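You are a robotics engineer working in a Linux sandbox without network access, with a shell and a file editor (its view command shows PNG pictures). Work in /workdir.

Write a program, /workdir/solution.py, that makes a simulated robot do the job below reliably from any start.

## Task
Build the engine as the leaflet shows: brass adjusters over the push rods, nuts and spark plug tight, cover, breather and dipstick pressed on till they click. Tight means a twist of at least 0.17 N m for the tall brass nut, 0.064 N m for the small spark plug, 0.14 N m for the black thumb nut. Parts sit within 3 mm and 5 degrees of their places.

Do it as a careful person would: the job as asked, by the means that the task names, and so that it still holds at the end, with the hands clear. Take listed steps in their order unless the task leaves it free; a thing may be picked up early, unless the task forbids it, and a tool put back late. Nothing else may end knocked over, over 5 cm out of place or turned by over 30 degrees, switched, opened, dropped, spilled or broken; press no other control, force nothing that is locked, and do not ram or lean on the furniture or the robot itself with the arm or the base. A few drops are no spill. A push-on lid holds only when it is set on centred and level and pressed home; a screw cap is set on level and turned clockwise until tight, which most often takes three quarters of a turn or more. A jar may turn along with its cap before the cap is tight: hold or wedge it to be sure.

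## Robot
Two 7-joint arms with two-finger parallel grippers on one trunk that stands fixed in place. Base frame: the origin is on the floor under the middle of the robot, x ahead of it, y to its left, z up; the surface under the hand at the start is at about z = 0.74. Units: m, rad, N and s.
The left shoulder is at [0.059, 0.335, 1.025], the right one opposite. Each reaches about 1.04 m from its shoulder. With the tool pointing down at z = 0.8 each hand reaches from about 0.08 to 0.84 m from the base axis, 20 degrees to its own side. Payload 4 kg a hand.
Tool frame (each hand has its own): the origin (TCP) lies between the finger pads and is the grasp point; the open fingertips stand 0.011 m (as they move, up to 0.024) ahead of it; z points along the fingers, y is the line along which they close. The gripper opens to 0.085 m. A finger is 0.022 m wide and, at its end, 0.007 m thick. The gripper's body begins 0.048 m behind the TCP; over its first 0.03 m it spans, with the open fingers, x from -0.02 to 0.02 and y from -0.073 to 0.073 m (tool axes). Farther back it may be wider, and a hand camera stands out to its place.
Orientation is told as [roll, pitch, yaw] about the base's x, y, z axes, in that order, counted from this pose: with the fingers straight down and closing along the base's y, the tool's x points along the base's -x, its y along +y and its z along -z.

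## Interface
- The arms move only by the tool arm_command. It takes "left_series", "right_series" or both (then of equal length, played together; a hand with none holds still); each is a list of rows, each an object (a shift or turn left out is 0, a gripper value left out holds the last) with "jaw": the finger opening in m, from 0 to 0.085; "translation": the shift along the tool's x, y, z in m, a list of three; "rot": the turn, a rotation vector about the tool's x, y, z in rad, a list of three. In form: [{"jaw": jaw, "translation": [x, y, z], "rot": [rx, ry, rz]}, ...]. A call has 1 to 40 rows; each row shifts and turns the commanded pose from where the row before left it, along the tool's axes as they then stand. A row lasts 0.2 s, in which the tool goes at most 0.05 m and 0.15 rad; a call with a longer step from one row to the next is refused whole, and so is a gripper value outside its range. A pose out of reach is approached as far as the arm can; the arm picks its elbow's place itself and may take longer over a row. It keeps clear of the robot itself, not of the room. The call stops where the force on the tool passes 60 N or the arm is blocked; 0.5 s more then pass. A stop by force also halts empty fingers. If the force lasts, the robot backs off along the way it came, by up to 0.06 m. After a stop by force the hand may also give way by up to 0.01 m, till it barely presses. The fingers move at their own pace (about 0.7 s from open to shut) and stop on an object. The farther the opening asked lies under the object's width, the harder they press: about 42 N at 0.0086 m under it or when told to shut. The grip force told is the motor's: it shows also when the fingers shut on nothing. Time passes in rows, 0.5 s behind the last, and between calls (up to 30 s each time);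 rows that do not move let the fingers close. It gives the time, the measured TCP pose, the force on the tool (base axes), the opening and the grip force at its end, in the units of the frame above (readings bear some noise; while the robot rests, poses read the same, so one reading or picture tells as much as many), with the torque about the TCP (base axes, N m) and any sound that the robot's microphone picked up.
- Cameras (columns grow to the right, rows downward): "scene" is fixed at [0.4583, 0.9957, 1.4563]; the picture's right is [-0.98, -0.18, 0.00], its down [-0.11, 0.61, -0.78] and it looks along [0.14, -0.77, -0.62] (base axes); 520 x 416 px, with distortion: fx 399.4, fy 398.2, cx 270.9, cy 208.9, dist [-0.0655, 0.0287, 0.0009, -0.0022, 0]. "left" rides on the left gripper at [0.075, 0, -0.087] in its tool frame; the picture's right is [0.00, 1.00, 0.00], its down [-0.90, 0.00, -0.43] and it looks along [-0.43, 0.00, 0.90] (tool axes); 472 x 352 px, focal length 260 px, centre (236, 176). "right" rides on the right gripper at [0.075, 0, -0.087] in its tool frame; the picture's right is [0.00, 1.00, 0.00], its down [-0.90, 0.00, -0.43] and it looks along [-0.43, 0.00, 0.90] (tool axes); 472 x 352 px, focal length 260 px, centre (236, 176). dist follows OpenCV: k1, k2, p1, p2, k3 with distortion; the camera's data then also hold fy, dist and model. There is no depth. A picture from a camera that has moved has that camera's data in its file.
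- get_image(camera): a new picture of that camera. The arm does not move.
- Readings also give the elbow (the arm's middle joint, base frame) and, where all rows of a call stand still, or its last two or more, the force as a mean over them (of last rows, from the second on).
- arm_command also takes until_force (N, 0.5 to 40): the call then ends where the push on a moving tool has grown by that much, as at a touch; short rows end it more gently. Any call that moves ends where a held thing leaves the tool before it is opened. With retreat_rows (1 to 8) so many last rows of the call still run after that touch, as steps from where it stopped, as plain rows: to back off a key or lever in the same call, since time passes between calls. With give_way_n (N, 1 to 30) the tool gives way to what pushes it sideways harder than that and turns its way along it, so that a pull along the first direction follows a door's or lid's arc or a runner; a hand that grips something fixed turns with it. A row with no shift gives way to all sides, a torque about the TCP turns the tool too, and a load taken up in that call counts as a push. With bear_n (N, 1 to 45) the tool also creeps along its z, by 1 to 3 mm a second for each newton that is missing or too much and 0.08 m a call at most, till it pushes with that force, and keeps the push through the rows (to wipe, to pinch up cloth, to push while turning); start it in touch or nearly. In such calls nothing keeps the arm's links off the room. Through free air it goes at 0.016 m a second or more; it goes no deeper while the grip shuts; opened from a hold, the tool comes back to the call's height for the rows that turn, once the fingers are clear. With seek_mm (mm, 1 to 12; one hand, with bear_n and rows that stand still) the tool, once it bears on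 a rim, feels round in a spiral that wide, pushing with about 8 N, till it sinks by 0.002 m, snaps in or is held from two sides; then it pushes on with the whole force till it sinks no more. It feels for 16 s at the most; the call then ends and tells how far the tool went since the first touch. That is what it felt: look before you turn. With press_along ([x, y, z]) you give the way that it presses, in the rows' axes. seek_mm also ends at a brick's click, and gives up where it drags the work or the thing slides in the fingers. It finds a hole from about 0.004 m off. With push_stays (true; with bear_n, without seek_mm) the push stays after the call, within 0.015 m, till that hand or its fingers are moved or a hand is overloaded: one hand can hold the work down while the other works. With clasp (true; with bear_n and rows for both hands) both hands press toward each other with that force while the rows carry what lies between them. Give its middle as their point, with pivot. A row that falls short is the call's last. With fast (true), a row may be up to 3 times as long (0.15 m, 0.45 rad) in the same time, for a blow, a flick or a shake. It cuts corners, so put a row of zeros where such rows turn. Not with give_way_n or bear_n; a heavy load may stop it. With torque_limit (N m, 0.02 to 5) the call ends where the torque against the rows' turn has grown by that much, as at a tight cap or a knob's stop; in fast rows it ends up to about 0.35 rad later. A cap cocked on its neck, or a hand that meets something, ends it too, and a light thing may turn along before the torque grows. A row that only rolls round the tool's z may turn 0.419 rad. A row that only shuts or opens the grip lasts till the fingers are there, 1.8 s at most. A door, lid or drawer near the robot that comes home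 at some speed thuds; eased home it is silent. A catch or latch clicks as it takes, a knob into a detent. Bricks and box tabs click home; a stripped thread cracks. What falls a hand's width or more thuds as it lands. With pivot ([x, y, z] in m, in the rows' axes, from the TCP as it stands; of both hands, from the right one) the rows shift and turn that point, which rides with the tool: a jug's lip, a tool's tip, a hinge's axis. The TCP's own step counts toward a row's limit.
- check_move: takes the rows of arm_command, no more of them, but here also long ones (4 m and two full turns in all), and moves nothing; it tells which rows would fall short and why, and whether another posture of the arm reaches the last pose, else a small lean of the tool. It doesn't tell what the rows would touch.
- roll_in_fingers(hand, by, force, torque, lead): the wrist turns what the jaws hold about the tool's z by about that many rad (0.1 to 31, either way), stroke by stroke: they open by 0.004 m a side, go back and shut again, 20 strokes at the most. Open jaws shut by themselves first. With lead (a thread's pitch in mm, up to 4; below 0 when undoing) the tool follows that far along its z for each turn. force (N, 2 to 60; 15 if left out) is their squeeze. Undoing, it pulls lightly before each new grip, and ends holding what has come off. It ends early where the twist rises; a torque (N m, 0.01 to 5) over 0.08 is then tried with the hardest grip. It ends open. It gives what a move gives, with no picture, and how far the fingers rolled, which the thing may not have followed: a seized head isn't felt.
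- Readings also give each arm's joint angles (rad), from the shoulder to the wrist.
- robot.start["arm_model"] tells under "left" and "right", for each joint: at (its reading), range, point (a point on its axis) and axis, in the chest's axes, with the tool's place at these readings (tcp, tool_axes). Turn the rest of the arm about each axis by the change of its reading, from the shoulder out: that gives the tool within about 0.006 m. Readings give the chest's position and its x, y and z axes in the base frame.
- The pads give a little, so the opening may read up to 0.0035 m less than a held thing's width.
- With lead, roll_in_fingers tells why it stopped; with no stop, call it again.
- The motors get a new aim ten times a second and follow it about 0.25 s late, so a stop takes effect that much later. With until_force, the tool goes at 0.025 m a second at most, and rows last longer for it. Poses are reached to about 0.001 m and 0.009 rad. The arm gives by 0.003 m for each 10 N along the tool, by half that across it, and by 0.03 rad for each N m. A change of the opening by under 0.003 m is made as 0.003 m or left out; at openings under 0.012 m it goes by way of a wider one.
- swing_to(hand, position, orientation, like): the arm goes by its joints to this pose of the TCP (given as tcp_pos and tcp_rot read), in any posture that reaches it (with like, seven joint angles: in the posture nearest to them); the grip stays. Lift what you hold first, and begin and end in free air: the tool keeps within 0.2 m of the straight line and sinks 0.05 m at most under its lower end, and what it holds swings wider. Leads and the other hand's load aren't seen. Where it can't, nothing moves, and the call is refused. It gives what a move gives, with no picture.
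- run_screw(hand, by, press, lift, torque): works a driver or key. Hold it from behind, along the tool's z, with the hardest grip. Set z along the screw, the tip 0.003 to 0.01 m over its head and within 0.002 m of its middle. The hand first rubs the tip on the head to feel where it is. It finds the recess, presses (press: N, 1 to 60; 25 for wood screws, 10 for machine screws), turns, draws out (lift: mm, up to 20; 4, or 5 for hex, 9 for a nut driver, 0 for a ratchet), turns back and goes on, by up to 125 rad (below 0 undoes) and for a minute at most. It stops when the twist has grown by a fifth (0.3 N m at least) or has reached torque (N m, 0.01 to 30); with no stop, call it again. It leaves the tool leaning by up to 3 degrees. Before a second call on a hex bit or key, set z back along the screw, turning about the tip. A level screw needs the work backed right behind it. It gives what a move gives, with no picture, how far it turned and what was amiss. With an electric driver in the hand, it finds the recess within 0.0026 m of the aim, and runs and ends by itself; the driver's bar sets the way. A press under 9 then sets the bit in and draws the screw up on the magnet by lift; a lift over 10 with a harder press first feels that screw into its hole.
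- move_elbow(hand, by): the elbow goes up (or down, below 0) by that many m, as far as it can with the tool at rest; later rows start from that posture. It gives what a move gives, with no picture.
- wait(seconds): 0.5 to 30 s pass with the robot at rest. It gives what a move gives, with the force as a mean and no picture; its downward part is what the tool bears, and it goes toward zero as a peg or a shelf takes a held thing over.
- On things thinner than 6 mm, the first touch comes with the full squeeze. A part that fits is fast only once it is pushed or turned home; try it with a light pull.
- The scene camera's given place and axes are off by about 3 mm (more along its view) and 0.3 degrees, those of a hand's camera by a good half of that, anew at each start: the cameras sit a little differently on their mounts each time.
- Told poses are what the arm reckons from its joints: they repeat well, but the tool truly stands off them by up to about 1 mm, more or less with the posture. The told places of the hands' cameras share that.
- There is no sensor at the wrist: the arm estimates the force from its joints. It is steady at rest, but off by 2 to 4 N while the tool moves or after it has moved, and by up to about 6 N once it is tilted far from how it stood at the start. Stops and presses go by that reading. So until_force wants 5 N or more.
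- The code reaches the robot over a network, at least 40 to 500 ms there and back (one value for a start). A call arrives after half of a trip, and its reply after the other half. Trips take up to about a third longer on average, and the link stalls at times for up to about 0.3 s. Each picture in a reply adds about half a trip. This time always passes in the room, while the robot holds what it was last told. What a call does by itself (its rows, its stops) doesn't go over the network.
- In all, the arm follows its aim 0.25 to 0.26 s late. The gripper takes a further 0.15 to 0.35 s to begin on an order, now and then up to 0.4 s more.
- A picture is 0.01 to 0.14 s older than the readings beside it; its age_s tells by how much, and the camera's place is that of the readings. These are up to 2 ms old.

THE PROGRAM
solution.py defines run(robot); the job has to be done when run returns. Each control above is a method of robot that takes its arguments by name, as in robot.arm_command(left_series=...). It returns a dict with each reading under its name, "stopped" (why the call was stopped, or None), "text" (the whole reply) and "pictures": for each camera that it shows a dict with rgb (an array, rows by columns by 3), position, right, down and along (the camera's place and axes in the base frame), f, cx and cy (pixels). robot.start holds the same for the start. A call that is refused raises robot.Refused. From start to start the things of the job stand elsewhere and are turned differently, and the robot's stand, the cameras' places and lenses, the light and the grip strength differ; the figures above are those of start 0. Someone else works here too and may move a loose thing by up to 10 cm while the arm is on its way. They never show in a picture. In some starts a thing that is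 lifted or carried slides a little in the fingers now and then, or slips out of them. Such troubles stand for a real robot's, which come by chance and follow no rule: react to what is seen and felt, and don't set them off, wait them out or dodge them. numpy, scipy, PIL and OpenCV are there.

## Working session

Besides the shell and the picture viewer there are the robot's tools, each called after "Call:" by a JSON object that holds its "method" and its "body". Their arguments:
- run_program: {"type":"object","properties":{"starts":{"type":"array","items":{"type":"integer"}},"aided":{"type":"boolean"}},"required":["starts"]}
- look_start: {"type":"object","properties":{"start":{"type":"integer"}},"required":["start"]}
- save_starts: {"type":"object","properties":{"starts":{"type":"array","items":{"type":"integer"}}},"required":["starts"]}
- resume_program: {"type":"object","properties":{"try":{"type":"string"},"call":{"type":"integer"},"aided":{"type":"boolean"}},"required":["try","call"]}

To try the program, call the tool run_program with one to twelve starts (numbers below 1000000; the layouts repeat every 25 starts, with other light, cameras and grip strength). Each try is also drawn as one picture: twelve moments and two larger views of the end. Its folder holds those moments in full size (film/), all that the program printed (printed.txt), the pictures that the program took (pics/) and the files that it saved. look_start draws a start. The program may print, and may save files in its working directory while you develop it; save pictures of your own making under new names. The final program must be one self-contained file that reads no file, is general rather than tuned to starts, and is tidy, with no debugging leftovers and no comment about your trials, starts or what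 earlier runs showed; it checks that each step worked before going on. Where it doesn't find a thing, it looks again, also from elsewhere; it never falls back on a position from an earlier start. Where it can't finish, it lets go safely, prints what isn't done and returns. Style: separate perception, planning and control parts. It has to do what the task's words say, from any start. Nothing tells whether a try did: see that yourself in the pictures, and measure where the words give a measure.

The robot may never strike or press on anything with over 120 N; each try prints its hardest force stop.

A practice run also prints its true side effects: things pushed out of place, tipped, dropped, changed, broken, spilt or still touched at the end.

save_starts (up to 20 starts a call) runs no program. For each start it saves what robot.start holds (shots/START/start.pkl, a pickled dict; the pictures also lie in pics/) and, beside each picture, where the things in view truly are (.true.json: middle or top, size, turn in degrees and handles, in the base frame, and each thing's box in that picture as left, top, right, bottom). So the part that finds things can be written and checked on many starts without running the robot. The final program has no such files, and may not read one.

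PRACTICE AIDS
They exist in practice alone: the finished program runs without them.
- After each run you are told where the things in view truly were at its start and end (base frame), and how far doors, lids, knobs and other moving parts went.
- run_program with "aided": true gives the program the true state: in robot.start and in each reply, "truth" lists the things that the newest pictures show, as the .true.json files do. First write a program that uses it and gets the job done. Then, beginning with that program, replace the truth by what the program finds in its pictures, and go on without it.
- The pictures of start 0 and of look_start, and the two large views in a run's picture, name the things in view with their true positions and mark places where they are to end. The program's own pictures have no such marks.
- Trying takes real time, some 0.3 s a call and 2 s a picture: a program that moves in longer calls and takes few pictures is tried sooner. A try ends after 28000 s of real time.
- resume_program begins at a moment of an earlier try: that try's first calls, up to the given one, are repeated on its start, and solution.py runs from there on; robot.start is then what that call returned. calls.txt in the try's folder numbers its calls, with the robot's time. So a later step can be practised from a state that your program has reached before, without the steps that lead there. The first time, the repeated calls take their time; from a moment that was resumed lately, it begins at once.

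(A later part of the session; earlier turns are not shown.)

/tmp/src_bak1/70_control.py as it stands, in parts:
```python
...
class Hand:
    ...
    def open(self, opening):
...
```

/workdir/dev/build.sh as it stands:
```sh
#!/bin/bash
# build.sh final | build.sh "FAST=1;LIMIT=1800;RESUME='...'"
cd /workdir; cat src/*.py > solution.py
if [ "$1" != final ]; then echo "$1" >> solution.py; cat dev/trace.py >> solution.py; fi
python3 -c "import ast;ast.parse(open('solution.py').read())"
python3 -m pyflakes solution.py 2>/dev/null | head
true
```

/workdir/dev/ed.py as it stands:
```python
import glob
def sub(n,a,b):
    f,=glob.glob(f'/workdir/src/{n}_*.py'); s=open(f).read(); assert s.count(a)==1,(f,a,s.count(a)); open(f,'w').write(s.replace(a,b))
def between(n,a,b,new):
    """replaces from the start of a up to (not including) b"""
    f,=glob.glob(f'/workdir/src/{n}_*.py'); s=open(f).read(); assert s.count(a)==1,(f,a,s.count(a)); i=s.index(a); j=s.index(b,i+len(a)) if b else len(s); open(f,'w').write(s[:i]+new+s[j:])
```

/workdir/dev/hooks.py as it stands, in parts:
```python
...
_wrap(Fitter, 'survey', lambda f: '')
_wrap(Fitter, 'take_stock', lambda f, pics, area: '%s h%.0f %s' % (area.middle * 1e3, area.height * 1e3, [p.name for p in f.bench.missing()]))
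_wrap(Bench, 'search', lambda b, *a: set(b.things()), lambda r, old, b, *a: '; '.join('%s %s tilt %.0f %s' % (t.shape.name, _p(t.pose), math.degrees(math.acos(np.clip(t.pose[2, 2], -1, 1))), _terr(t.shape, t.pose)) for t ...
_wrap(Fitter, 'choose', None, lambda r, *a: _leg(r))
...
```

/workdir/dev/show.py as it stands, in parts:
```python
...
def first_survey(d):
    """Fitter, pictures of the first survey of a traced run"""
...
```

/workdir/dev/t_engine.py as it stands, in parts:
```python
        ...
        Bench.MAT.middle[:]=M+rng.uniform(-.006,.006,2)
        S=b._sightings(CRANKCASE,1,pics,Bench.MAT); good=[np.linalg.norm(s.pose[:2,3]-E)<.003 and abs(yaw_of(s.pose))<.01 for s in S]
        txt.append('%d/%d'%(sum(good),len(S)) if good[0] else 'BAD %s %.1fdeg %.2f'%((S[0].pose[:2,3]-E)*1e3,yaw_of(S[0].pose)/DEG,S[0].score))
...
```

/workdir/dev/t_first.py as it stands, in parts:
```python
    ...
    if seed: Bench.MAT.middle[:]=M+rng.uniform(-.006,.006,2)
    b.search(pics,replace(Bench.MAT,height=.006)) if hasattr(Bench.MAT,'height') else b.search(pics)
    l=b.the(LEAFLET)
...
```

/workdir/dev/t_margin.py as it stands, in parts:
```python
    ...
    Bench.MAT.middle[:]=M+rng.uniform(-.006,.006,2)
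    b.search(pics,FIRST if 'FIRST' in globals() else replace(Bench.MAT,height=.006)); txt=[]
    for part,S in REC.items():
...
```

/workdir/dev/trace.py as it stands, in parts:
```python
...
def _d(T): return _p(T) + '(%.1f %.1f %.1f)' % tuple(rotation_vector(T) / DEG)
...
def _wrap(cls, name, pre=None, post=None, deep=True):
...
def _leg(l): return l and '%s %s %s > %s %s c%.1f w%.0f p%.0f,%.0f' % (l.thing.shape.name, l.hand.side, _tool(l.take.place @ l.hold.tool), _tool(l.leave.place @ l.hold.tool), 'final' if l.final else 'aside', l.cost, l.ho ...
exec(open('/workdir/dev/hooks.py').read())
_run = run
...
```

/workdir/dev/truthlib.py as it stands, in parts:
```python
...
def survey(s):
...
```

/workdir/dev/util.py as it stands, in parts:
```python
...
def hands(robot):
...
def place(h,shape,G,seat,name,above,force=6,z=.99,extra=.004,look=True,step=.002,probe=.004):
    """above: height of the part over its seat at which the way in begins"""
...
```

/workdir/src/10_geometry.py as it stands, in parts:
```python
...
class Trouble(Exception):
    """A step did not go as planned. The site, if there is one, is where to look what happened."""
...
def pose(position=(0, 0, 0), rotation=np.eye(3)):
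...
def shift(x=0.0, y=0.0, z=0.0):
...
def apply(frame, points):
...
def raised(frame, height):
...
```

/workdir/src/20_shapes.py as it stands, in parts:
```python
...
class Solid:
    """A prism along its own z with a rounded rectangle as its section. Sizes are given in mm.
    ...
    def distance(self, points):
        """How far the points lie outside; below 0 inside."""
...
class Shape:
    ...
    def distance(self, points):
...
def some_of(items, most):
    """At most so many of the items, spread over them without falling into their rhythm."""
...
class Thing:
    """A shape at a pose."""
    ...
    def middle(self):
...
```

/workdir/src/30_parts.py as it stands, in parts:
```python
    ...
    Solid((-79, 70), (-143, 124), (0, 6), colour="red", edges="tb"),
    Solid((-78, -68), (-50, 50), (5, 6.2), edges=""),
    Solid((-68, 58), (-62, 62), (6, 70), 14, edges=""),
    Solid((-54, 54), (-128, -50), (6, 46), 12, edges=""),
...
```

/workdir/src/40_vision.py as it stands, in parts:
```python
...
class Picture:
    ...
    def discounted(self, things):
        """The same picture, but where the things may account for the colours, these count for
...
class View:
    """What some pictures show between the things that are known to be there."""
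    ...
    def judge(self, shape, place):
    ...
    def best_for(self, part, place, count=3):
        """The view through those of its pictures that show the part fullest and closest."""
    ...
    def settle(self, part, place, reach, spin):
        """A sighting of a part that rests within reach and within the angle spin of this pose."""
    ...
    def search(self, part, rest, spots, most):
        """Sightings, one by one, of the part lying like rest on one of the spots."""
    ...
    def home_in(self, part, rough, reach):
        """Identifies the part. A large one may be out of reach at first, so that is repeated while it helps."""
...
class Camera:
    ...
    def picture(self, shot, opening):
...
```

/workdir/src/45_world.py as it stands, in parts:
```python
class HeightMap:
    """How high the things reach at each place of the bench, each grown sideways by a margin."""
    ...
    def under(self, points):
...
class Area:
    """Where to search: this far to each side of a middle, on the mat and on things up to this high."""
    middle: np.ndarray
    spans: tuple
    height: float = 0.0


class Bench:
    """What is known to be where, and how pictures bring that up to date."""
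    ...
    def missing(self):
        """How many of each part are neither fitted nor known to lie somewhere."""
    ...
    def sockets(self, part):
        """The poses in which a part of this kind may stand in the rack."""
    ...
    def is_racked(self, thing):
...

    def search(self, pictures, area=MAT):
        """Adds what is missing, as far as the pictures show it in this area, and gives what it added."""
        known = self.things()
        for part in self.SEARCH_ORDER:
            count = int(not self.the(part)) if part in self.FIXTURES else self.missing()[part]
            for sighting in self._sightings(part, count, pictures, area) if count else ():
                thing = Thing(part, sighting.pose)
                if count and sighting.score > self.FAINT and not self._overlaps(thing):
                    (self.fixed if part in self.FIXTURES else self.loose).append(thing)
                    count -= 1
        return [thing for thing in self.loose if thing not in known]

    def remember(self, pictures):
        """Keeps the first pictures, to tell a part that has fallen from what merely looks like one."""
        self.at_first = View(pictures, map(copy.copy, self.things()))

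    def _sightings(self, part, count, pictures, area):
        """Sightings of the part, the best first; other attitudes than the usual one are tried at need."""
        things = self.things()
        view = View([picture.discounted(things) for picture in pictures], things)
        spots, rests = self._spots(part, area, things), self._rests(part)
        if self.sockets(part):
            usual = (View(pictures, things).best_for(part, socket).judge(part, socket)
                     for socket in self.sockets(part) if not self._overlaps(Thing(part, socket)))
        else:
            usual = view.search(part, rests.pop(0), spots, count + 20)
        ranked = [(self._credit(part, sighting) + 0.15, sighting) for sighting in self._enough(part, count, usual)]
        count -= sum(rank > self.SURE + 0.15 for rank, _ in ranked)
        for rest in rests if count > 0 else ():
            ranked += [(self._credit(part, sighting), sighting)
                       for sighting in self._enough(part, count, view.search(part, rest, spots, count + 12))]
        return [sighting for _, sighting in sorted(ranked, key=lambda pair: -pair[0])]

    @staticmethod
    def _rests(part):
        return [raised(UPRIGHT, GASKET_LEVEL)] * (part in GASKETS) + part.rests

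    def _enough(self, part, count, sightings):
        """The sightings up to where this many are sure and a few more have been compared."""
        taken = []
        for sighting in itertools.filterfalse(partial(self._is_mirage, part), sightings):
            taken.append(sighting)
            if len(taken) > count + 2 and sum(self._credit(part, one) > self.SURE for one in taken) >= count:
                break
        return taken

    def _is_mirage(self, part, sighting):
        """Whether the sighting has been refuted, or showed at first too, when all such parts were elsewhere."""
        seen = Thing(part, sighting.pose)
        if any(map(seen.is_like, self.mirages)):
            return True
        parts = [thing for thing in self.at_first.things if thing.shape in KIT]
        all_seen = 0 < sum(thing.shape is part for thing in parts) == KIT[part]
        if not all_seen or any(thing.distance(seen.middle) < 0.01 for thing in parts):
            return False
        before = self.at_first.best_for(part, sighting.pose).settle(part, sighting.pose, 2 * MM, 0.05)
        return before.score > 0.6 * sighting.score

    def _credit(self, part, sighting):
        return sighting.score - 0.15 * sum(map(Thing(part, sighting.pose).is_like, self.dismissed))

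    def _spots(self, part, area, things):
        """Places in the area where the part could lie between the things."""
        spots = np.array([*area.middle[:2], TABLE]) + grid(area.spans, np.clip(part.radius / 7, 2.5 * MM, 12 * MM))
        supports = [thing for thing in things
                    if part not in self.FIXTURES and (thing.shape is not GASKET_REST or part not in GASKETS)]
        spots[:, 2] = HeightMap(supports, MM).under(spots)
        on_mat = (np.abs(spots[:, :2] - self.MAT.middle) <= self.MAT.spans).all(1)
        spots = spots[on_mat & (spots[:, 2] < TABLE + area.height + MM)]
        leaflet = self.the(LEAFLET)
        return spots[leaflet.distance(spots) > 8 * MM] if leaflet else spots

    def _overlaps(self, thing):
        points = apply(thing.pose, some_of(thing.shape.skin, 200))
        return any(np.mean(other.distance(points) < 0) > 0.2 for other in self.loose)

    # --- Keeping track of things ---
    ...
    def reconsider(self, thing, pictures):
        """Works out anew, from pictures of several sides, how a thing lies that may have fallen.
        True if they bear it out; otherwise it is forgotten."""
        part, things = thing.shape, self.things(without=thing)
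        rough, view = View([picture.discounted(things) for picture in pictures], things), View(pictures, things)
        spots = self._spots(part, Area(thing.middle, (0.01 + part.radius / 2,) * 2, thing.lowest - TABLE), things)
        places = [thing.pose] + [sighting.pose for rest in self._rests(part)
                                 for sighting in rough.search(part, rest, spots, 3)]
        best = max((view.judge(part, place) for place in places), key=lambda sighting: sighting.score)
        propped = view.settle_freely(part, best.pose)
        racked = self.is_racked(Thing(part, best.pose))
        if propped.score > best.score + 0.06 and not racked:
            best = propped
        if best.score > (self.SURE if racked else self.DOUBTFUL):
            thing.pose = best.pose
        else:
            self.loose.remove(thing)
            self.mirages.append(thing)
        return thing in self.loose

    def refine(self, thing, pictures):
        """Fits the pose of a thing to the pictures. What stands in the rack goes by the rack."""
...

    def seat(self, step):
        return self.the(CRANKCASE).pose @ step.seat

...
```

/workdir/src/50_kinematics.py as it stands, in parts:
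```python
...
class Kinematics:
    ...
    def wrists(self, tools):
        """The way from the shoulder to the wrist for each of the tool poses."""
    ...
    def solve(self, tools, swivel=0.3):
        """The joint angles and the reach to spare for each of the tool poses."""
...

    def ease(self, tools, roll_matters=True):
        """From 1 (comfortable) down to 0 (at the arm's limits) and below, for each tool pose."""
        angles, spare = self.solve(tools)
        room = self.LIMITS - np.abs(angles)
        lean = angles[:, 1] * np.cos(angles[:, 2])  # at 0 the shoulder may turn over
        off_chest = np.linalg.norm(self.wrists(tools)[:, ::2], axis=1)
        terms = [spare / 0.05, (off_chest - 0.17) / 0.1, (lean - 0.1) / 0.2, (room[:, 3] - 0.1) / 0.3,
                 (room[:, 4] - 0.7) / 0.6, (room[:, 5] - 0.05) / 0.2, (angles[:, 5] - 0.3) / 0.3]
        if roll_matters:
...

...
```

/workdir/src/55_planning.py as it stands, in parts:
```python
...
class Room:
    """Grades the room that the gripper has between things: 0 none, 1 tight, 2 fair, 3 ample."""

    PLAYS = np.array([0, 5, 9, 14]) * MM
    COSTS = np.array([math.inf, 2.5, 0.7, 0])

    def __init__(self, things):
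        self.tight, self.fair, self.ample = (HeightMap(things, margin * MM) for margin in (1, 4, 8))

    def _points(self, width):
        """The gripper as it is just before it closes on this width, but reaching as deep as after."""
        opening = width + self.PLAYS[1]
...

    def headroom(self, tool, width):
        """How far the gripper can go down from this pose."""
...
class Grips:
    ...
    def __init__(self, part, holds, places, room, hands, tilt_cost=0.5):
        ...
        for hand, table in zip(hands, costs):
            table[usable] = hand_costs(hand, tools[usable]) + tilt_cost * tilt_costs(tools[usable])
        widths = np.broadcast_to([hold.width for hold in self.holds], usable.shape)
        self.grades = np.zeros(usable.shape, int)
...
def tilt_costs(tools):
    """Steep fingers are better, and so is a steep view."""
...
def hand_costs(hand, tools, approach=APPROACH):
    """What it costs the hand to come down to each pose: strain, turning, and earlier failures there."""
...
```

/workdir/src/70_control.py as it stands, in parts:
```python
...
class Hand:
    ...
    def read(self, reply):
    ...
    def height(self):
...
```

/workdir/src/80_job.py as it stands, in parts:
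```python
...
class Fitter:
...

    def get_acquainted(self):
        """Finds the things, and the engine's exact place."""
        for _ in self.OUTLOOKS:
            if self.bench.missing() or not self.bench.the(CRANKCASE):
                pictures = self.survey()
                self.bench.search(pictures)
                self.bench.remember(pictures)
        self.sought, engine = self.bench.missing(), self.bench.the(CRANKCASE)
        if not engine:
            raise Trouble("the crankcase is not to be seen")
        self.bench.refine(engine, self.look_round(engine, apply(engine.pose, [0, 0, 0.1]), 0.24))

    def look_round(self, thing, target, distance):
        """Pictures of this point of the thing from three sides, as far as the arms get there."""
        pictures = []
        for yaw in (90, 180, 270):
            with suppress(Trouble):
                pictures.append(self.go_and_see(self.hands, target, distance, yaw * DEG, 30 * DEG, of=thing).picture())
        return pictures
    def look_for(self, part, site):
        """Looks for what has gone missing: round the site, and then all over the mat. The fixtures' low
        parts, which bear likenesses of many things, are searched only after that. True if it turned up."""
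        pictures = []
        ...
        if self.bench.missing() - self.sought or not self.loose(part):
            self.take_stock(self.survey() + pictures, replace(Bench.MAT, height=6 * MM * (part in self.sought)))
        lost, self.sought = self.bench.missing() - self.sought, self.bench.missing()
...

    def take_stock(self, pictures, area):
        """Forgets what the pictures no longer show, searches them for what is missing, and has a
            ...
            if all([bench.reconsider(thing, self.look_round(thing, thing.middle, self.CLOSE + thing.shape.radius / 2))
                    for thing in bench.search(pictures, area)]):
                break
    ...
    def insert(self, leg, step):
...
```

```bash
cd /workdir; export OMP_NUM_THREADS=1 OPENBLAS_NUM_THREADS=1; python3 - <<'E'
import sys; sys.path.insert(0,'dev')
from ed import *
sub(30,'''    Solid((-78, -68), (-50, 50), (5, 6.2), edges=""),
''','''    Solid((-78, -68), (-62, 62), (5, 6.2), edges=""), Solid((-60, -54), (-107, -93), (14, 30), edges=""),
''')
sub(45,'''    """Where to search: this far to each side of a middle, on the mat and on things up to this high."""
    middle: np.ndarray
    spans: tuple
    height: float = 0.0
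''','''    """Where to search: this far to each side of a middle."""
    middle: np.ndarray
    spans: tuple
''')
between(45,'    def search(self, pictures, area=MAT):','    def remember(','''    def search(self, pictures, area=MAT, thorough=False):
        """Adds what is missing, as far as the pictures show it in this area, and gives what it added.
        A thorough search takes in the fixtures' low parts too, and is slower to reject a sighting."""
        known = self.things()
        for part in self.SEARCH_ORDER:
            count = int(not self.the(part)) if part in self.FIXTURES else self.missing()[part]
            for sighting in self._sightings(part, count, pictures, area, thorough) if count else ():
                thing = Thing(part, sighting.pose)
                worth = sighting.score if thorough else self._credit(part, sighting)
                if count and worth > self.FAINT and not self._overlaps(thing):
                    (self.fixed if part in self.FIXTURES else self.loose).append(thing)
                    count -= 1
        return [thing for thing in self.loose if thing not in known]

''')
between(45,'    def _sightings(self','    @staticmethod\n    def _rests','''    def _sightings(self, part, count, pictures, area, thorough):
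        """Sightings of the part, the best first; other attitudes than the usual one are tried at need."""
        def ranks(sightings, bonus):
            credible = (sighting for sighting in sightings if not self._is_mirage(part, sighting, thorough))
            return [(self._credit(part, one) + bonus, one) for one in self._enough(part, count, credible)]

        things = self.things()
        view = View([picture.discounted(things) for picture in pictures], things)
        spots, rests = self._spots(part, area, things, 6 * MM * thorough), self._rests(part)
        if self.sockets(part):
            usual = (View(pictures, things).best_for(part, socket).judge(part, socket) for socket in self.sockets(part))
        else:
            usual = view.search(part, rests.pop(0), spots, count + 20)
        ranked = ranks(usual, 0.15)
        count -= sum(rank > self.SURE + 0.15 for rank, _ in ranked)
        for rest in rests if count > 0 else ():
            ranked += ranks(view.search(part, rest, spots, count + 12), 0)
        return [sighting for _, sighting in sorted(ranked, key=lambda pair: -pair[0])]

''')
sub(45,'''        for sighting in itertools.filterfalse(partial(self._is_mirage, part), sightings):
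''','''        for sighting in sightings:
''')
between(45,'    def _is_mirage(','    def _credit(','''    def _is_mirage(self, part, sighting, thorough):
        """Whether the sighting is impossible or refuted, or showed at first too, when all such parts were elsewhere."""
        seen = Thing(part, sighting.pose)
        if self._overlaps(seen) or any(map(seen.is_like, self.mirages)):
            return True
        parts = [thing for thing in self.at_first.things if thing.shape in KIT]
        all_seen = 0 < sum(thing.shape is part for thing in parts) == KIT[part]
        trusted = thorough and sighting.score > self.SURE
        if trusted or not all_seen or any(thing.distance(seen.middle) < 0.01 for thing in parts):
            return False
        before = self.at_first.best_for(part, sighting.pose).settle(part, sighting.pose, 2 * MM, 0.05)
        return before.score > 0.6 * sighting.score

''')
sub(45,'''    def _spots(self, part, area, things):
        """Places in the area where the part could lie between the things."""''','''    def _spots(self, part, area, things, height):
        """Places in the area where the part could lie between the things, or on them up to this height."""''')
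sub(45,'TABLE + area.height + MM','TABLE + height + MM')
sub(45,'''        points = apply(thing.pose, some_of(thing.shape.skin, 200))
        return any(np.mean(other.distance(points) < 0) > 0.2 for other in self.loose)
''','''        points = apply(raised(thing.pose, MM), some_of(thing.shape.skin, 200))
        others = self.loose if self.is_racked(thing) else self.things()
        return any(np.mean(other.distance(points) < 0) > 0.2 for other in others)
''')
sub(45,'''Area(thing.middle, (0.01 + part.radius / 2,) * 2, thing.lowest - TABLE), things)''','''Area(thing.middle, (0.01 + part.radius / 2,) * 2), things, thing.lowest - TABLE)''')
sub(45,'''    def seat(self, step):
''','''    def locate_engine(self, pictures):
        """Corrects the engine's pose by close pictures. True if they bear it out."""
        engine = self.the(CRANKCASE)
        sighting = View(pictures, self.things(without=engine)).home_in(CRANKCASE, engine.pose, 12 * MM)
        engine.pose = sighting.pose
        self.refine(engine, pictures)
        return sighting.score > self.SURE

    def seat(self, step):
''')
between(80,'    def get_acquainted(self):','    def look_round(','''    def get_acquainted(self):
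        """Finds the things, and the engine's exact place. Where that is not borne out, it begins anew."""
        bench, located = self.bench, False
        for _ in self.OUTLOOKS:
            if bench.missing():
                pictures = self.survey()
                bench.search(pictures, thorough=True)
                engine = bench.the(CRANKCASE)
                if engine and not located:
                    located = bench.locate_engine(self.look_round(engine, apply(engine.pose, 0.1 * UP), 0.24))
                if not located:
                    bench.fixed, bench.loose = [], []
                bench.remember(pictures)
        if not located:
            raise Trouble("the crankcase is not to be seen")
        self.sought = bench.missing()

''')
sub(80,'''        """Looks for what has gone missing: round the site, and then all over the mat. The fixtures' low
        parts, which bear likenesses of many things, are searched only after that. True if it turned up."""''','''        """Looks for what has gone missing: round the site, and then all over the mat. The fixtures bear
        likenesses of many things, so the search is thorough only once that has failed. True if it turned up."""''')
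sub(80,'''replace(Bench.MAT, height=6 * MM * (part in self.sought)))''','''Bench.MAT, thorough=part in self.sought)''')
sub(80,'def take_stock(self, pictures, area):','def take_stock(self, pictures, area, thorough=False):')
sub(80,'bench.search(pictures, area)]','bench.search(pictures, area, thorough)]')
s=open('dev/hooks.py').read()
s=s.replace("lambda f, pics, area: '%s h%.0f %s' % (area.middle * 1e3, area.height * 1e3,","lambda f, pics, area, thorough=False: '%s h%.0f %s' % (area.middle * 1e3, 6 * thorough,")
s=s.replace("_wrap(Bench, 'search', lambda b, *a: set(b.things()), lambda r, old, b, *a:","_wrap(Bench, 'search', lambda b, *a, **k: set(b.things()), lambda r, old, b, *a, **k:")
s+="_wrap(Bench, 'locate_engine', lambda b, p: _d(b.the(CRANKCASE).pose), lambda r, _, b, p: '%s %.2f' % (r, View(p).judge(CRANKCASE, b.the(CRANKCASE).pose).score))\n"
open('dev/hooks.py','w').write(s)
for f in ('t_first','t_margin','t_false','t_engine'):
    s=open(f'dev/{f}.py').read()
    s=s.replace("b.search(pics,replace(Bench.MAT,height=.006)) if hasattr(Bench.MAT,'height') else b.search(pics)","b.search(pics,thorough=True)").replace("FIRST if 'FIRST' in globals() else replace(Bench.MAT,height=.006)","thorough=True").replace("replace(Bench.MAT,height=.006)","Bench.MAT,True").replace("pics,Bench.MAT);","pics,Bench.MAT,True);")
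    open(f'dev/{f}.py','w').write(s)
E
grep -n "height" dev/t_fallen.py dev/x_tumble.py | head; awk 'length>120{print FILENAME": "FNR": "length}' src/*.py; dev/build.sh final
(nohup python3 dev/t_margin.py 5 a > /tmp/ma.txt 2>&1 &)
cat > solution.py <<'E'
def run(robot):
    print('\n'.join(l for l in robot.start['text'].split('\n') if l.startswith(('left_tcp','left_j','left_e','stop','row','left j'))))
E
```

```text
(no output)
```

Call:
{"method": "resume_program", "body": {"try": "045_start0", "call": 407}}

```text
start 0: the program ran to its end; ended at 810 s after 0 calls; force stops 0; side effects: none; picture: runs/048_start0/film.png
truly, at the start (base frame, m): cam follower middle [0.645, -0.145, 0.754], turned 8.0 degrees; push rod middle [0.7, -0.241, 0.791], turned -90.0 degrees; push rod middle [0.7, -0.283, 0.791], turned -90.0 degrees; yellow base gasket middle [0.696, 0.338, 0.753], turned -87.0 degrees; cylinder barrel middle [0.387, 0.252, 0.768], turned 81.0 degrees; copper head gasket middle [0.702, 0.474, 0.753], turned -94.0 degrees; finned cylinder head middle [0.385, 0.512, 0.774], turned 133.0 degrees; rocker assembly middle [0.574, -0.331, 0.756], turned -54.0 degrees; tall brass nut middle [0.588, -0.218, 0.751], turned 94.0 degrees; tall brass nut middle [0.744, -0.042, 0.751], turned -145.0 degrees; tall brass nut middle [0.636, -0.405, 0.751], turned -138.0 degrees; tall brass nut middle [0.738, 0.092, 0.751], turned -175.0 degrees; small spark plug middle [0.7, -0.199, 0.78], turned -90.0 degrees; black thumb nut middle [0.715, 0.002, 0.747], turned -7.0 degrees; red rocker cover middle [0.836, -0.054, 0.762], turned 60.0 degrees; blue breather middle [0.414, -0.179, 0.754], turned -19.0 degrees
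truly, at the end (base frame, m): cam follower middle [0.527, 0.111, 0.817], turned 24.0 degrees; push rod middle [0.7, -0.241, 0.791], turned -90.0 degrees; push rod middle [0.7, -0.283, 0.791], turned -90.0 degrees; yellow base gasket middle [0.696, 0.338, 0.753], turned -87.0 degrees; cylinder barrel middle [0.387, 0.252, 0.768], turned 81.0 degrees; copper head gasket middle [0.702, 0.474, 0.753], turned -94.0 degrees; finned cylinder head middle [0.385, 0.512, 0.774], turned 133.0 degrees; rocker assembly middle [0.574, -0.331, 0.756], turned -54.0 degrees; tall brass nut middle [0.588, -0.218, 0.751], turned 94.0 degrees; tall brass nut middle [0.744, -0.042, 0.751], turned -145.0 degrees; tall brass nut middle [0.636, -0.405, 0.751], turned -138.0 degrees; tall brass nut middle [0.738, 0.092, 0.751], turned -175.0 degrees; small spark plug middle [0.401, 0.0, 0.748], turned -120.0 degrees; black thumb nut middle [0.715, 0.002, 0.747], turned -7.0 degrees; red rocker cover middle [0.836, -0.054, 0.762], turned 60.0 degrees; blue breather middle [0.414, -0.179, 0.754], turned -19.0 degrees
left_tcp_pos: [0.42, 0.6804, 1.0001]
left_tcp_rot: [-0.002, -0.001, 2.621]
left_joint angles: [-0.522, 0.508, 0.415, 1.365, -0.202, 1.311, 1.461]
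left_elbow: [0.2361, 0.4379, 1.3908]
left joints allow a turn about the tool's z of: [2.618, -5.236]
stops so far: 2
```

Call:
{"method": "resume_program", "body": {"try": "045_start0", "call": 404}}

```text
start 0: the program ran to its end; ended at 798 s after 0 calls; force stops 0; side effects: none; picture: runs/049_start0/film.png
truly, at the start (base frame, m): cam follower middle [0.645, -0.145, 0.754], turned 8.0 degrees; push rod middle [0.7, -0.241, 0.791], turned -90.0 degrees; push rod middle [0.7, -0.283, 0.791], turned -90.0 degrees; yellow base gasket middle [0.696, 0.338, 0.753], turned -87.0 degrees; cylinder barrel middle [0.387, 0.252, 0.768], turned 81.0 degrees; copper head gasket middle [0.702, 0.474, 0.753], turned -94.0 degrees; finned cylinder head middle [0.385, 0.512, 0.774], turned 133.0 degrees; rocker assembly middle [0.574, -0.331, 0.756], turned -54.0 degrees; tall brass nut middle [0.588, -0.218, 0.751], turned 94.0 degrees; tall brass nut middle [0.744, -0.042, 0.751], turned -145.0 degrees; tall brass nut middle [0.636, -0.405, 0.751], turned -138.0 degrees; tall brass nut middle [0.738, 0.092, 0.751], turned -175.0 degrees; small spark plug middle [0.7, -0.199, 0.78], turned -90.0 degrees; black thumb nut middle [0.715, 0.002, 0.747], turned -7.0 degrees; red rocker cover middle [0.836, -0.054, 0.762], turned 60.0 degrees; blue breather middle [0.414, -0.179, 0.754], turned -19.0 degrees
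truly, at the end (base frame, m): cam follower middle [0.527, 0.111, 0.817], turned 24.0 degrees; push rod middle [0.7, -0.241, 0.791], turned -90.0 degrees; push rod middle [0.7, -0.283, 0.791], turned -90.0 degrees; yellow base gasket middle [0.696, 0.338, 0.753], turned -87.0 degrees; cylinder barrel middle [0.387, 0.252, 0.768], turned 81.0 degrees; copper head gasket middle [0.702, 0.474, 0.753], turned -94.0 degrees; finned cylinder head middle [0.385, 0.512, 0.774], turned 133.0 degrees; tall brass nut middle [0.588, -0.218, 0.751], turned 94.0 degrees; tall brass nut middle [0.744, -0.042, 0.751], turned -145.0 degrees; tall brass nut middle [0.636, -0.405, 0.751], turned -138.0 degrees; tall brass nut middle [0.738, 0.092, 0.751], turned -175.0 degrees; small spark plug middle [0.401, 0.0, 0.748], turned -120.0 degrees; black thumb nut middle [0.715, 0.002, 0.747], turned -7.0 degrees; red rocker cover middle [0.836, -0.054, 0.762], turned 60.0 degrees; blue breather middle [0.414, -0.179, 0.754], turned -19.0 degrees; yellow dipstick middle [0.562, -0.1, 0.749], turned -22.0 degrees
left_tcp_pos: [0.6905, -0.2276, 0.9032]
left_tcp_rot: [-2.279, 1.557, -0.702]
left_joint angles: [0.229, 1.494, -0.503, 0.724, -1.337, 1.059, 2.229]
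left_elbow: [0.4701, 0.2409, 1.0598]
left joints allow a turn about the tool's z of: [0.873, -5.236]
stops so far: 2
stopped in row 4 (left hand): the arm was blocked (forearm on something outside); the commanded pose is now the measured one
```

```bash
cd /workdir; python3 -c "
import cv2
im=cv2.imread('runs/049_start0/film.png'); cv2.imwrite('/tmp/s.png',im[600:,60:580])"; ls runs/049_start0/film; cat /tmp/ma.txt
```

```text
00_0s.png
01_22s.png
02_43s.png
03_107s.png
04_144s.png
05_186s.png
06_233s.png
07_295s.png
08_373s.png
09_523s.png
10_657s.png
11_798s.png
0460 cran 79/16 leaf 81/0 rack 65/0 baga 90/0 hega 85/0 rest 67/0 barr 84/0 head 74/0 roco 88/0 plug 63/0 rod 69/0 brea 87/32 dips 69/30 nut 51/0 rock 59/0 thnu 77/25 foll 63/32 []
046202 cran 79/25 leaf 84/0 rack 65/0 baga 91/0 hega 87/0 rest 68/0 barr 87/0 head 78/0 roco 87/0 plug 68/0 rod 71/0 brea 77/34 dips 60/33 nut 56/0 rock 56/27 thnu 78/18 foll 63/45 []
03425 cran 80/0 leaf 85/0 rack 67/0 baga 91/0 hega 87/0 rest 63/0 barr 87/39 head 80/0 roco 89/0 plug 69/0 rod 71/0 brea 81/34 dips 70/30 nut 57/0 rock 58/0 thnu 77/30 foll 63/41 []
035102 cran 77/27 leaf 84/0 rack 64/0 baga 90/0 hega 86/0 rest 64/0 barr 85/0 head 76/0 roco 89/0 plug 66/0 rod 66/0 brea 78/35 dips 67/33 nut 57/0 rock 58/26 thnu 77/19 foll 62/40 []
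037106 cran 77/17 leaf 86/0 rack 65/0 baga 90/0 hega 85/0 rest 62/0 barr 87/46 head 78/0 roco 84/0 plug 62/0 rod 72/0 brea 81/36 dips 70/41 nut 56/0 rock 64/0 thnu 73/0 foll 55/45 []
037111 cran 73/20 leaf 84/0 rack 62/0 baga 88/0 hega 82/0 rest 54/0 barr 84/0 head 77/0 roco 85/0 plug 66/0 rod 63/0 brea 83/36 dips 66/38 nut 46/0 rock 58/16 thnu 79/0 foll 70/36 []
039103 cran 80/17 leaf 81/0 rack 58/0 baga 91/0 hega 87/0 rest 65/0 barr 88/0 head 82/0 roco 88/32 plug 67/0 rod 67/0 brea 84/41 dips 66/26 nut 55/0 rock 58/23 thnu 77/17 foll 66/32 []
039108 cran 78/26 leaf 86/0 rack 63/0 baga 91/0 hega 86/0 rest 63/0 barr 88/0 head 82/0 roco 82/22 plug 64/0 rod 73/0 brea 78/35 dips 66/30 nut 60/0 rock 61/19 thnu 74/24 foll 69/32 []
040109 cran 78/14 leaf 84/0 rack 55/17 baga 91/0 hega 85/0 rest 55/0 barr 85/0 head 82/0 roco 85/0 plug 68/0 rod 68/0 brea 79/47 dips 67/36 nut 57/0 rock 62/20 thnu 84/22 foll 64/34 []
044152 cran 80/27 leaf 83/0 rack 65/0 baga 91/0 hega 88/0 rest 68/0 barr 86/0 head 78/0 roco 88/0 plug 67/0 rod 73/0 brea 78/30 dips 66/31 nut 56/0 rock 58/28 thnu 78/19 foll 66/40 []
044157 cran 78/0 leaf 85/0 rack 64/0 baga 91/0 hega 85/0 rest 69/0 barr 87/0 head 80/0 roco 89/0 plug 68/0 rod 71/0 brea 82/40 dips 68/31 nut 57/0 rock 56/19 thnu 76/24 foll 59/34 []
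```

View /tmp/s.png

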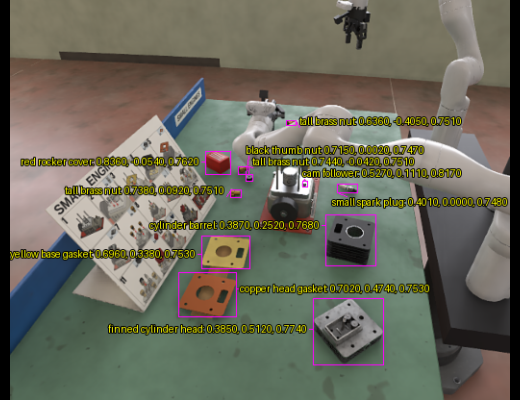

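```bash
cd /workdir; export OMP_NUM_THREADS=1 OPENBLAS_NUM_THREADS=1; python3 - <<'E'
import sys; sys.path.insert(0,'dev')
from ed import *
sub(50,'''    def ease(self, tools''','''    def forearms(self, tools):
        """Points along the forearm for each of the tool poses."""
        bearing, slope = (self.solve(tools)[0] * self.signs)[:, :2].T
        elbows = self.UPPER_ARM * np.stack([np.sin(slope) * np.cos(bearing), np.sin(slope) * np.sin(bearing),
                                            np.cos(slope)], 1)
        return self.shoulder + np.linspace(self.wrists(tools), elbows, 8, axis=1)[:, 1:]

    def ease(self, tools''')
sub(55,'''    COSTS = np.array([math.inf, 2.5, 0.7, 0])

    def __init__(self, things):
        self.tight, self.fair, self.ample = (HeightMap(things, margin * MM) for margin in (1, 4, 8))
''','''    COSTS = np.array([math.inf, 2.5, 0.7, 0])
    ARM_RADIUS = 0.05

    def __init__(self, things):
        self.tight, self.fair, self.ample = (HeightMap(things, margin * MM) for margin in (1, 4, 8))
        self.for_arm = HeightMap(things, self.ARM_RADIUS)
''')
sub(55,'''    def headroom(self, tool, width):''','''    def arm_costs(self, hand, tools):
        """Infinite where the forearm would touch something, and dear where it comes close."""
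        points = hand.kinematics.forearms(tools)
        clearance = (points[..., 2] - self.for_arm.under(points)).min(1) - self.ARM_RADIUS
        return np.where(clearance > 0, 2.0 * (clearance < 0.02), math.inf)

    def headroom(self, tool, width):''')
sub(55,'''            table[usable] = hand_costs(hand, tools[usable]) + tilt_cost * tilt_costs(tools[usable])
''','''            table[usable] = (hand_costs(hand, tools[usable]) + room.arm_costs(hand, tools[usable])
                             + tilt_cost * tilt_costs(tools[usable]))
''')
E
cat dev/t_route.py; python3 - <<'E'
exec(open('/workdir/dev/show.py').read())
f,pics,tt=first_survey('046_start0'); h=f.hands[1]
T=pose([0.6905, -0.2276, 0.9032],Rotation.from_euler('xyz',[-2.279, 1.557, -0.702]).as_matrix())@FINGERS_DOWN
R=Room([Thing(CRANKCASE,shift(.57,.1,.74))]); P=h.kinematics.forearms(T[None]); print(P*1e3, R.for_arm.under(P)*1e3, R.arm_costs(h,T[None]), Thing(CRANKCASE,shift(.57,.1,.74)).distance(P[0])*1e3, h.kinematics.ease(T))
E
```

```text
exec(open('/workdir/dev/t_plan.py').read().split("if __name__")[0])
PARTS={p.name:p for p in Bench.SEARCH_ORDER}
def desc(T): return '%d/%d'%(heading(T)/DEG,np.degrees(np.arctan2(-T[2,0],-T[2,2]))*-1)
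for s in map(int,sys.argv[1:]):
    r=R(); r.start=survey(s)[0]; f=Fitter(r); B=f.bench; t0=time.time(); out=[]
    for n,P in pickle.load(open(f'/tmp/bench{s}.pkl','rb')): (B.fixed if PARTS[n] in B.FIXTURES else B.loose).append(Thing(PARTS[n],P))
    B.remember([])
    for step in STEPS:
        goal=raised(B.seat(step),step.travel); txt=step.part.name.split()[-1][:4]+':'
        for k in range(4):
            try: leg=f.choose(step.part,raised(goal,step.drop))
            except Trouble as e: txt+='NONE'; B.loose.remove(f.loose(step.part)[0]); break
            txt+='%s%s(%s>%s c%.1f p%d,%d)'%('' if leg.thing.shape is step.part else '!'+leg.thing.shape.name,leg.hand.side[0],desc(leg.take.place@leg.hold.tool),desc(leg.leave.place@leg.hold.tool),leg.cost,round((leg.take.opening-leg.hold.width)*1e3),round((leg.leave.opening-leg.hold.width)*1e3))
            if leg.final: B.loose.remove(leg.thing); break
            leg.thing.pose=leg.leave.resting
        th=Thing(step.part,goal); room=Room(B.things()); B.fixed.append(th)
        try:
            if step.torque: h,T,o=screwing_grip(th,B.seat(step),room,f.hands); txt+=' s%s%s z%.0f'%(h.side[0],desc(T),(T[2,3]-fingertip(o-.01)-goal[2,3])*1e3)
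            elif step.travel: h,T=pressing_pose(th,room,f.hands); txt+=' p%s%s'%(h.side[0],desc(T))
        except Trouble as e: txt+=' FAIL '+str(e)
        th.pose=B.seat(step); out.append(txt)
    print(s,'%.0fs'%(time.time()-t0),' '.join(out),flush=True)
[[[ 656.1  100.1  925.1]
  [ 623.6  118.8  949.8]
  [ 591.1  137.5  974.5]
  [ 558.6  156.2  999.2]
  [ 526.1  174.9 1023.9]
  [ 493.6  193.6 1048.6]
  [ 461.1  212.3 1073.3]]] [[820. 917. 917. 917. 917. 820. 752.]] [inf] [ 66.6  43.8  57.9  85.1 112.4 148.2 187.9] [1.]
```

```bash
cd /workdir; export OMP_NUM_THREADS=1 OPENBLAS_NUM_THREADS=1; (nohup python3 dev/t_margin.py 6 b > /tmp/mb.txt 2>&1 &); timeout 570 python3 dev/t_route.py $(seq 100 111) > /tmp/route_new.txt 2>&1; python3 - <<'E'
import re
A={l.split()[0]:l for l in open('/tmp/route_after.txt')}; B={l.split()[0]:l for l in open('/tmp/route_new.txt')}
for k in B:
    if k not in A: print('?',B[k][:200]); continue
    a,b=(re.split(r' (?=[a-z]{3,4}:)',x.strip())[1:] for x in (A[k],B[k]))
    print(k,B[k].split()[1],[(x,y) for x,y in zip(a,b) if x!=y])
E
```

```text
100 14s []
101 14s []
102 13s []
103 13s []
104 12s []
105 13s []
106 15s []
107 15s []
108 18s []
109 16s []
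110 15s []
111 13s []
```

```bash
cd /workdir; sleep 400; cat /tmp/mb.txt; dev/build.sh "FAST=1;LIMIT=4200"
```

```text
046126 cran 79/19 leaf 83/0 rack 66/0 baga 91/0 hega 86/0 rest 70/0 barr 86/0 head 83/0 roco 87/0 plug 68/0 rod 67/0 brea 85/36 dips 63/32 nut 55/0 rock 55/22 thnu 80/23 foll 68/36 []
046204 cran 81/24 leaf 88/0 rack 63/0 baga 91/0 hega 84/0 rest 62/0 barr 84/0 head 77/0 roco 89/0 plug 71/0 rod 67/0 brea 87/39 dips 67/28 nut 59/0 rock 56/33 thnu 77/14 foll 65/43 []
0350 cran 80/14 leaf 82/0 rack 66/0 baga 90/0 hega 85/0 rest 68/0 barr 82/0 head 74/0 roco 88/0 plug 69/0 rod 71/0 brea 87/34 dips 70/32 nut 50/0 rock 61/23 thnu 77/22 foll 65/36 []
035104 cran 80/15 leaf 87/0 rack 60/0 baga 91/0 hega 86/0 rest 68/0 barr 87/0 head 80/0 roco 87/0 plug 67/0 rod 66/0 brea 86/40 dips 66/22 nut 60/0 rock 56/27 thnu 77/22 foll 60/40 []
037107 cran 80/10 leaf 84/0 rack 66/0 baga 91/0 hega 86/0 rest 59/0 barr 88/0 head 81/0 roco 89/0 plug 69/0 rod 76/0 brea 84/43 dips 68/31 nut 59/0 rock 57/0 thnu 74/23 foll 61/35 []
038101 cran 79/15 leaf 85/0 rack 61/0 baga 92/0 hega 87/0 rest 62/0 barr 87/0 head 83/0 roco 87/0 plug 70/0 rod 70/0 brea 85/39 dips 61/29 nut 57/0 rock 59/20 thnu 79/26 foll 65/35 []
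```

Call:
{"method": "run_program", "body": {"starts": [0,111,135,231], "aided": true}}

```text
start 0: the program ran to its end; ended at 1442 s after 656 calls; force stops 0; side effects: none; picture: runs/050_start0/film.png
truly, at the start (base frame, m): cam follower middle [0.645, -0.145, 0.754], turned 8.0 degrees; push rod middle [0.7, -0.241, 0.791], turned -90.0 degrees; push rod middle [0.7, -0.283, 0.791], turned -90.0 degrees; yellow base gasket middle [0.696, 0.338, 0.753], turned -87.0 degrees; cylinder barrel middle [0.387, 0.252, 0.768], turned 81.0 degrees; copper head gasket middle [0.702, 0.474, 0.753], turned -94.0 degrees; finned cylinder head middle [0.385, 0.512, 0.774], turned 133.0 degrees; rocker assembly middle [0.574, -0.331, 0.756], turned -54.0 degrees; tall brass nut middle [0.588, -0.218, 0.751], turned 94.0 degrees; tall brass nut middle [0.744, -0.042, 0.751], turned -145.0 degrees; tall brass nut middle [0.636, -0.405, 0.751], turned -138.0 degrees; tall brass nut middle [0.738, 0.092, 0.751], turned -175.0 degrees; small spark plug middle [0.7, -0.199, 0.78], turned -90.0 degrees; black thumb nut middle [0.715, 0.002, 0.747], turned -7.0 degrees; red rocker cover middle [0.836, -0.054, 0.762], turned 60.0 degrees; blue breather middle [0.414, -0.179, 0.754], turned -19.0 degrees
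truly, at the end (base frame, m): yellow base gasket middle [0.563, 0.1, 0.821], turned -90.0 degrees; cylinder barrel middle [0.563, 0.1, 0.849], turned -90.0 degrees; copper head gasket middle [0.564, 0.1, 0.878], turned -90.0 degrees; finned cylinder head middle [0.563, 0.1, 0.913], turned -89.0 degrees; tall brass nut middle [0.6, 0.14, 0.926], turned 150.0 degrees; tall brass nut middle [0.54, 0.14, 0.926], turned 180.0 degrees; tall brass nut middle [0.6, 0.06, 0.926], turned -75.0 degrees; small spark plug middle [0.6, 0.101, 0.932], turned -44.0 degrees; red rocker cover middle [0.548, 0.1, 0.935], turned 91.0 degrees; blue breather middle [0.6, -0.008, 0.824], turned -19.0 degrees; yellow dipstick middle [0.538, -0.008, 0.823], turned -64.0 degrees
brass nut: the fingers did not close on the brass nut as they should
brass nut: the brass nut slipped out

start 111: the program ran to its end; ended at 1352 s after 627 calls; force stops 0; side effects: none; picture: runs/050_start111/film.png
truly, at the start (base frame, m): cam follower middle [0.751, 0.214, 0.754], turned -99.0 degrees; push rod middle [0.7, -0.141, 0.791], turned -90.0 degrees; cam follower middle [0.511, -0.174, 0.754], turned 78.0 degrees; push rod middle [0.7, -0.183, 0.791], turned -90.0 degrees; yellow base gasket middle [0.7, 0.432, 0.753], turned -88.0 degrees; cylinder barrel middle [0.385, 0.371, 0.768], turned 118.0 degrees; copper head gasket middle [0.7, 0.568, 0.753], turned -93.0 degrees; finned cylinder head middle [0.483, 0.608, 0.774], turned 63.0 degrees; rocker assembly middle [0.606, -0.031, 0.756], turned 96.0 degrees; tall brass nut middle [0.707, 0.194, 0.751], turned 95.0 degrees; tall brass nut middle [0.644, -0.306, 0.751], turned -162.0 degrees; tall brass nut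 middle [0.712, 0.137, 0.751], turned 52.0 degrees; tall brass nut middle [0.483, 0.134, 0.752], turned 168.0 degrees; small spark plug middle [0.7, -0.099, 0.78], turned -90.0 degrees; black thumb nut middle [0.479, -0.273, 0.747], turned 22.0 degrees; red rocker cover middle [0.88, -0.069, 0.762], turned -39.0 degrees
truly, at the end (base frame, m): yellow base gasket middle [0.563, 0.2, 0.821], turned -90.0 degrees; cylinder barrel middle [0.563, 0.2, 0.849], turned -90.0 degrees; copper head gasket middle [0.563, 0.2, 0.878], turned -90.0 degrees; finned cylinder head middle [0.563, 0.2, 0.913], turned -89.0 degrees; tall brass nut middle [0.54, 0.16, 0.926], turned 165.0 degrees; tall brass nut middle [0.6, 0.24, 0.926], turned 90.0 degrees; tall brass nut middle [0.54, 0.24, 0.926], turned 105.0 degrees; small spark plug middle [0.6, 0.201, 0.932], turned -89.0 degrees; red rocker cover middle [0.548, 0.2, 0.935], turned 91.0 degrees; blue breather middle [0.6, 0.092, 0.824], turned -38.0 degrees; yellow dipstick middle [0.538, 0.092, 0.823], turned -75.0 degrees
base gasket: the base gasket slipped out
brass nut: the brass nut slipped out

start 135: the program ran to its end; ended at 1866 s after 875 calls; force stops 0; side effects: none; picture: runs/050_start135/film.png
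truly, at the start (base frame, m): cam follower middle [0.478, -0.109, 0.754], turned 138.0 degrees; push rod middle [0.7, -0.191, 0.791], turned -90.0 degrees; cam follower middle [0.688, 0.016, 0.754], turned 139.0 degrees; push rod middle [0.7, -0.233, 0.791], turned -90.0 degrees; yellow base gasket middle [0.7, 0.382, 0.753], turned -88.0 degrees; cylinder barrel middle [0.464, 0.415, 0.768], turned 61.0 degrees; copper head gasket middle [0.7, 0.518, 0.753], turned -93.0 degrees; finned cylinder head middle [0.543, 0.584, 0.774], turned -172.0 degrees; rocker assembly middle [0.779, -0.241, 0.756], turned 5.0 degrees; tall brass nut middle [0.522, 0.295, 0.751], turned 23.0 degrees; tall brass nut middle [0.658, 0.178, 0.751], turned -18.0 degrees; tall brass nut middle [0.429, 0.136, 0.751], turned 20.0 degrees; tall brass nut middle [0.571, -0.132, 0.751], turned 82.0 degrees; small spark plug middle [0.7, -0.149, 0.78], turned -90.0 degrees; black thumb nut middle [0.624, -0.109, 0.747], turned -118.0 degrees; red rocker cover middle [0.556, -0.338, 0.762], turned -130.0 degrees
truly, at the end (base frame, m): cylinder barrel middle [0.563, 0.15, 0.849], turned -90.0 degrees; finned cylinder head middle [0.563, 0.15, 0.913], turned -90.0 degrees; rocker assembly middle [0.481, -0.101, 0.756], turned -153.0 degrees; tall brass nut middle [0.54, 0.19, 0.926], turned -60.0 degrees; tall brass nut middle [0.6, 0.11, 0.926], turned 59.0 degrees; tall brass nut middle [0.54, 0.11, 0.926], turned -59.0 degrees; tall brass nut middle [0.6, 0.19, 0.926], turned -75.0 degrees; small spark plug middle [0.6, 0.15, 0.932], turned -75.0 degrees; black thumb nut middle [0.624, -0.109, 0.747], turned -118.0 degrees; red rocker cover middle [0.556, -0.338, 0.762], turned -130.0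 degrees; blue breather middle [0.616, -0.23, 0.754], turned 64.0 degrees; yellow dipstick middle [0.849, -0.066, 0.749], turned 70.0 degrees
barrel: the fingers did not close on the barrel as they should
brass nut: the brass nut slipped out
brass nut: the brass nut slipped out
brass nut: the brass nut slipped out
rocker: the rocker slipped out
rocker: the rocker slipped out
Stopped: the rocker could not be fitted. Not done: rocker, thumb nut, rocker cover, dipstick, breather.

start 231: the program ran to its end; ended at 1400 s after 650 calls; force stops 0; side effects: none; picture: runs/050_start231/film.png
truly, at the start (base frame, m): cam follower middle [0.322, -0.261, 0.754], turned 35.0 degrees; push rod middle [0.7, -0.291, 0.791], turned -90.0 degrees; cam follower middle [0.616, -0.084, 0.76], turned 108.0 degrees; push rod middle [0.7, -0.333, 0.791], turned -90.0 degrees; yellow base gasket middle [0.697, 0.279, 0.753], turned -90.0 degrees; cylinder barrel middle [0.35, 0.166, 0.768], turned -135.0 degrees; copper head gasket middle [0.7, 0.418, 0.753], turned -93.0 degrees; finned cylinder head middle [0.4, 0.503, 0.774], turned -144.0 degrees; rocker assembly middle [0.526, -0.25, 0.756], turned -96.0 degrees; tall brass nut middle [0.728, -0.006, 0.751], turned 175.0 degrees; tall brass nut middle [0.799, -0.397, 0.751], turned -20.0 degrees; tall brass nut middle [0.662, 0.124, 0.751], turned 7.0 degrees; tall brass nut middle [0.789, -0.117, 0.751], turned -17.0 degrees; small spark plug middle [0.7, -0.249, 0.78], turned -90.0 degrees; black thumb nut middle [0.507, -0.179, 0.747], turned 175.0 degrees; red rocker cover middle [0.375, -0.116, 0.762], turned 45.0 degrees
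truly, at the end (base frame, m): yellow base gasket middle [0.563, 0.05, 0.821], turned -90.0 degrees; cylinder barrel middle [0.563, 0.05, 0.849], turned -90.0 degrees; finned cylinder head middle [0.563, 0.05, 0.913], turned -89.0 degrees; tall brass nut middle [0.6, 0.01, 0.926], turned -105.0 degrees; tall brass nut middle [0.54, 0.09, 0.926], turned -163.0 degrees; tall brass nut middle [0.6, 0.09, 0.926], turned -75.0 degrees; small spark plug middle [0.6, 0.051, 0.932], turned -74.0 degrees; red rocker cover middle [0.548, 0.05, 0.935], turned 91.0 degrees; blue breather middle [0.6, -0.058, 0.824], turned 101.0 degrees; yellow dipstick middle [0.538, -0.058, 0.823], turned -71.0 degrees
```

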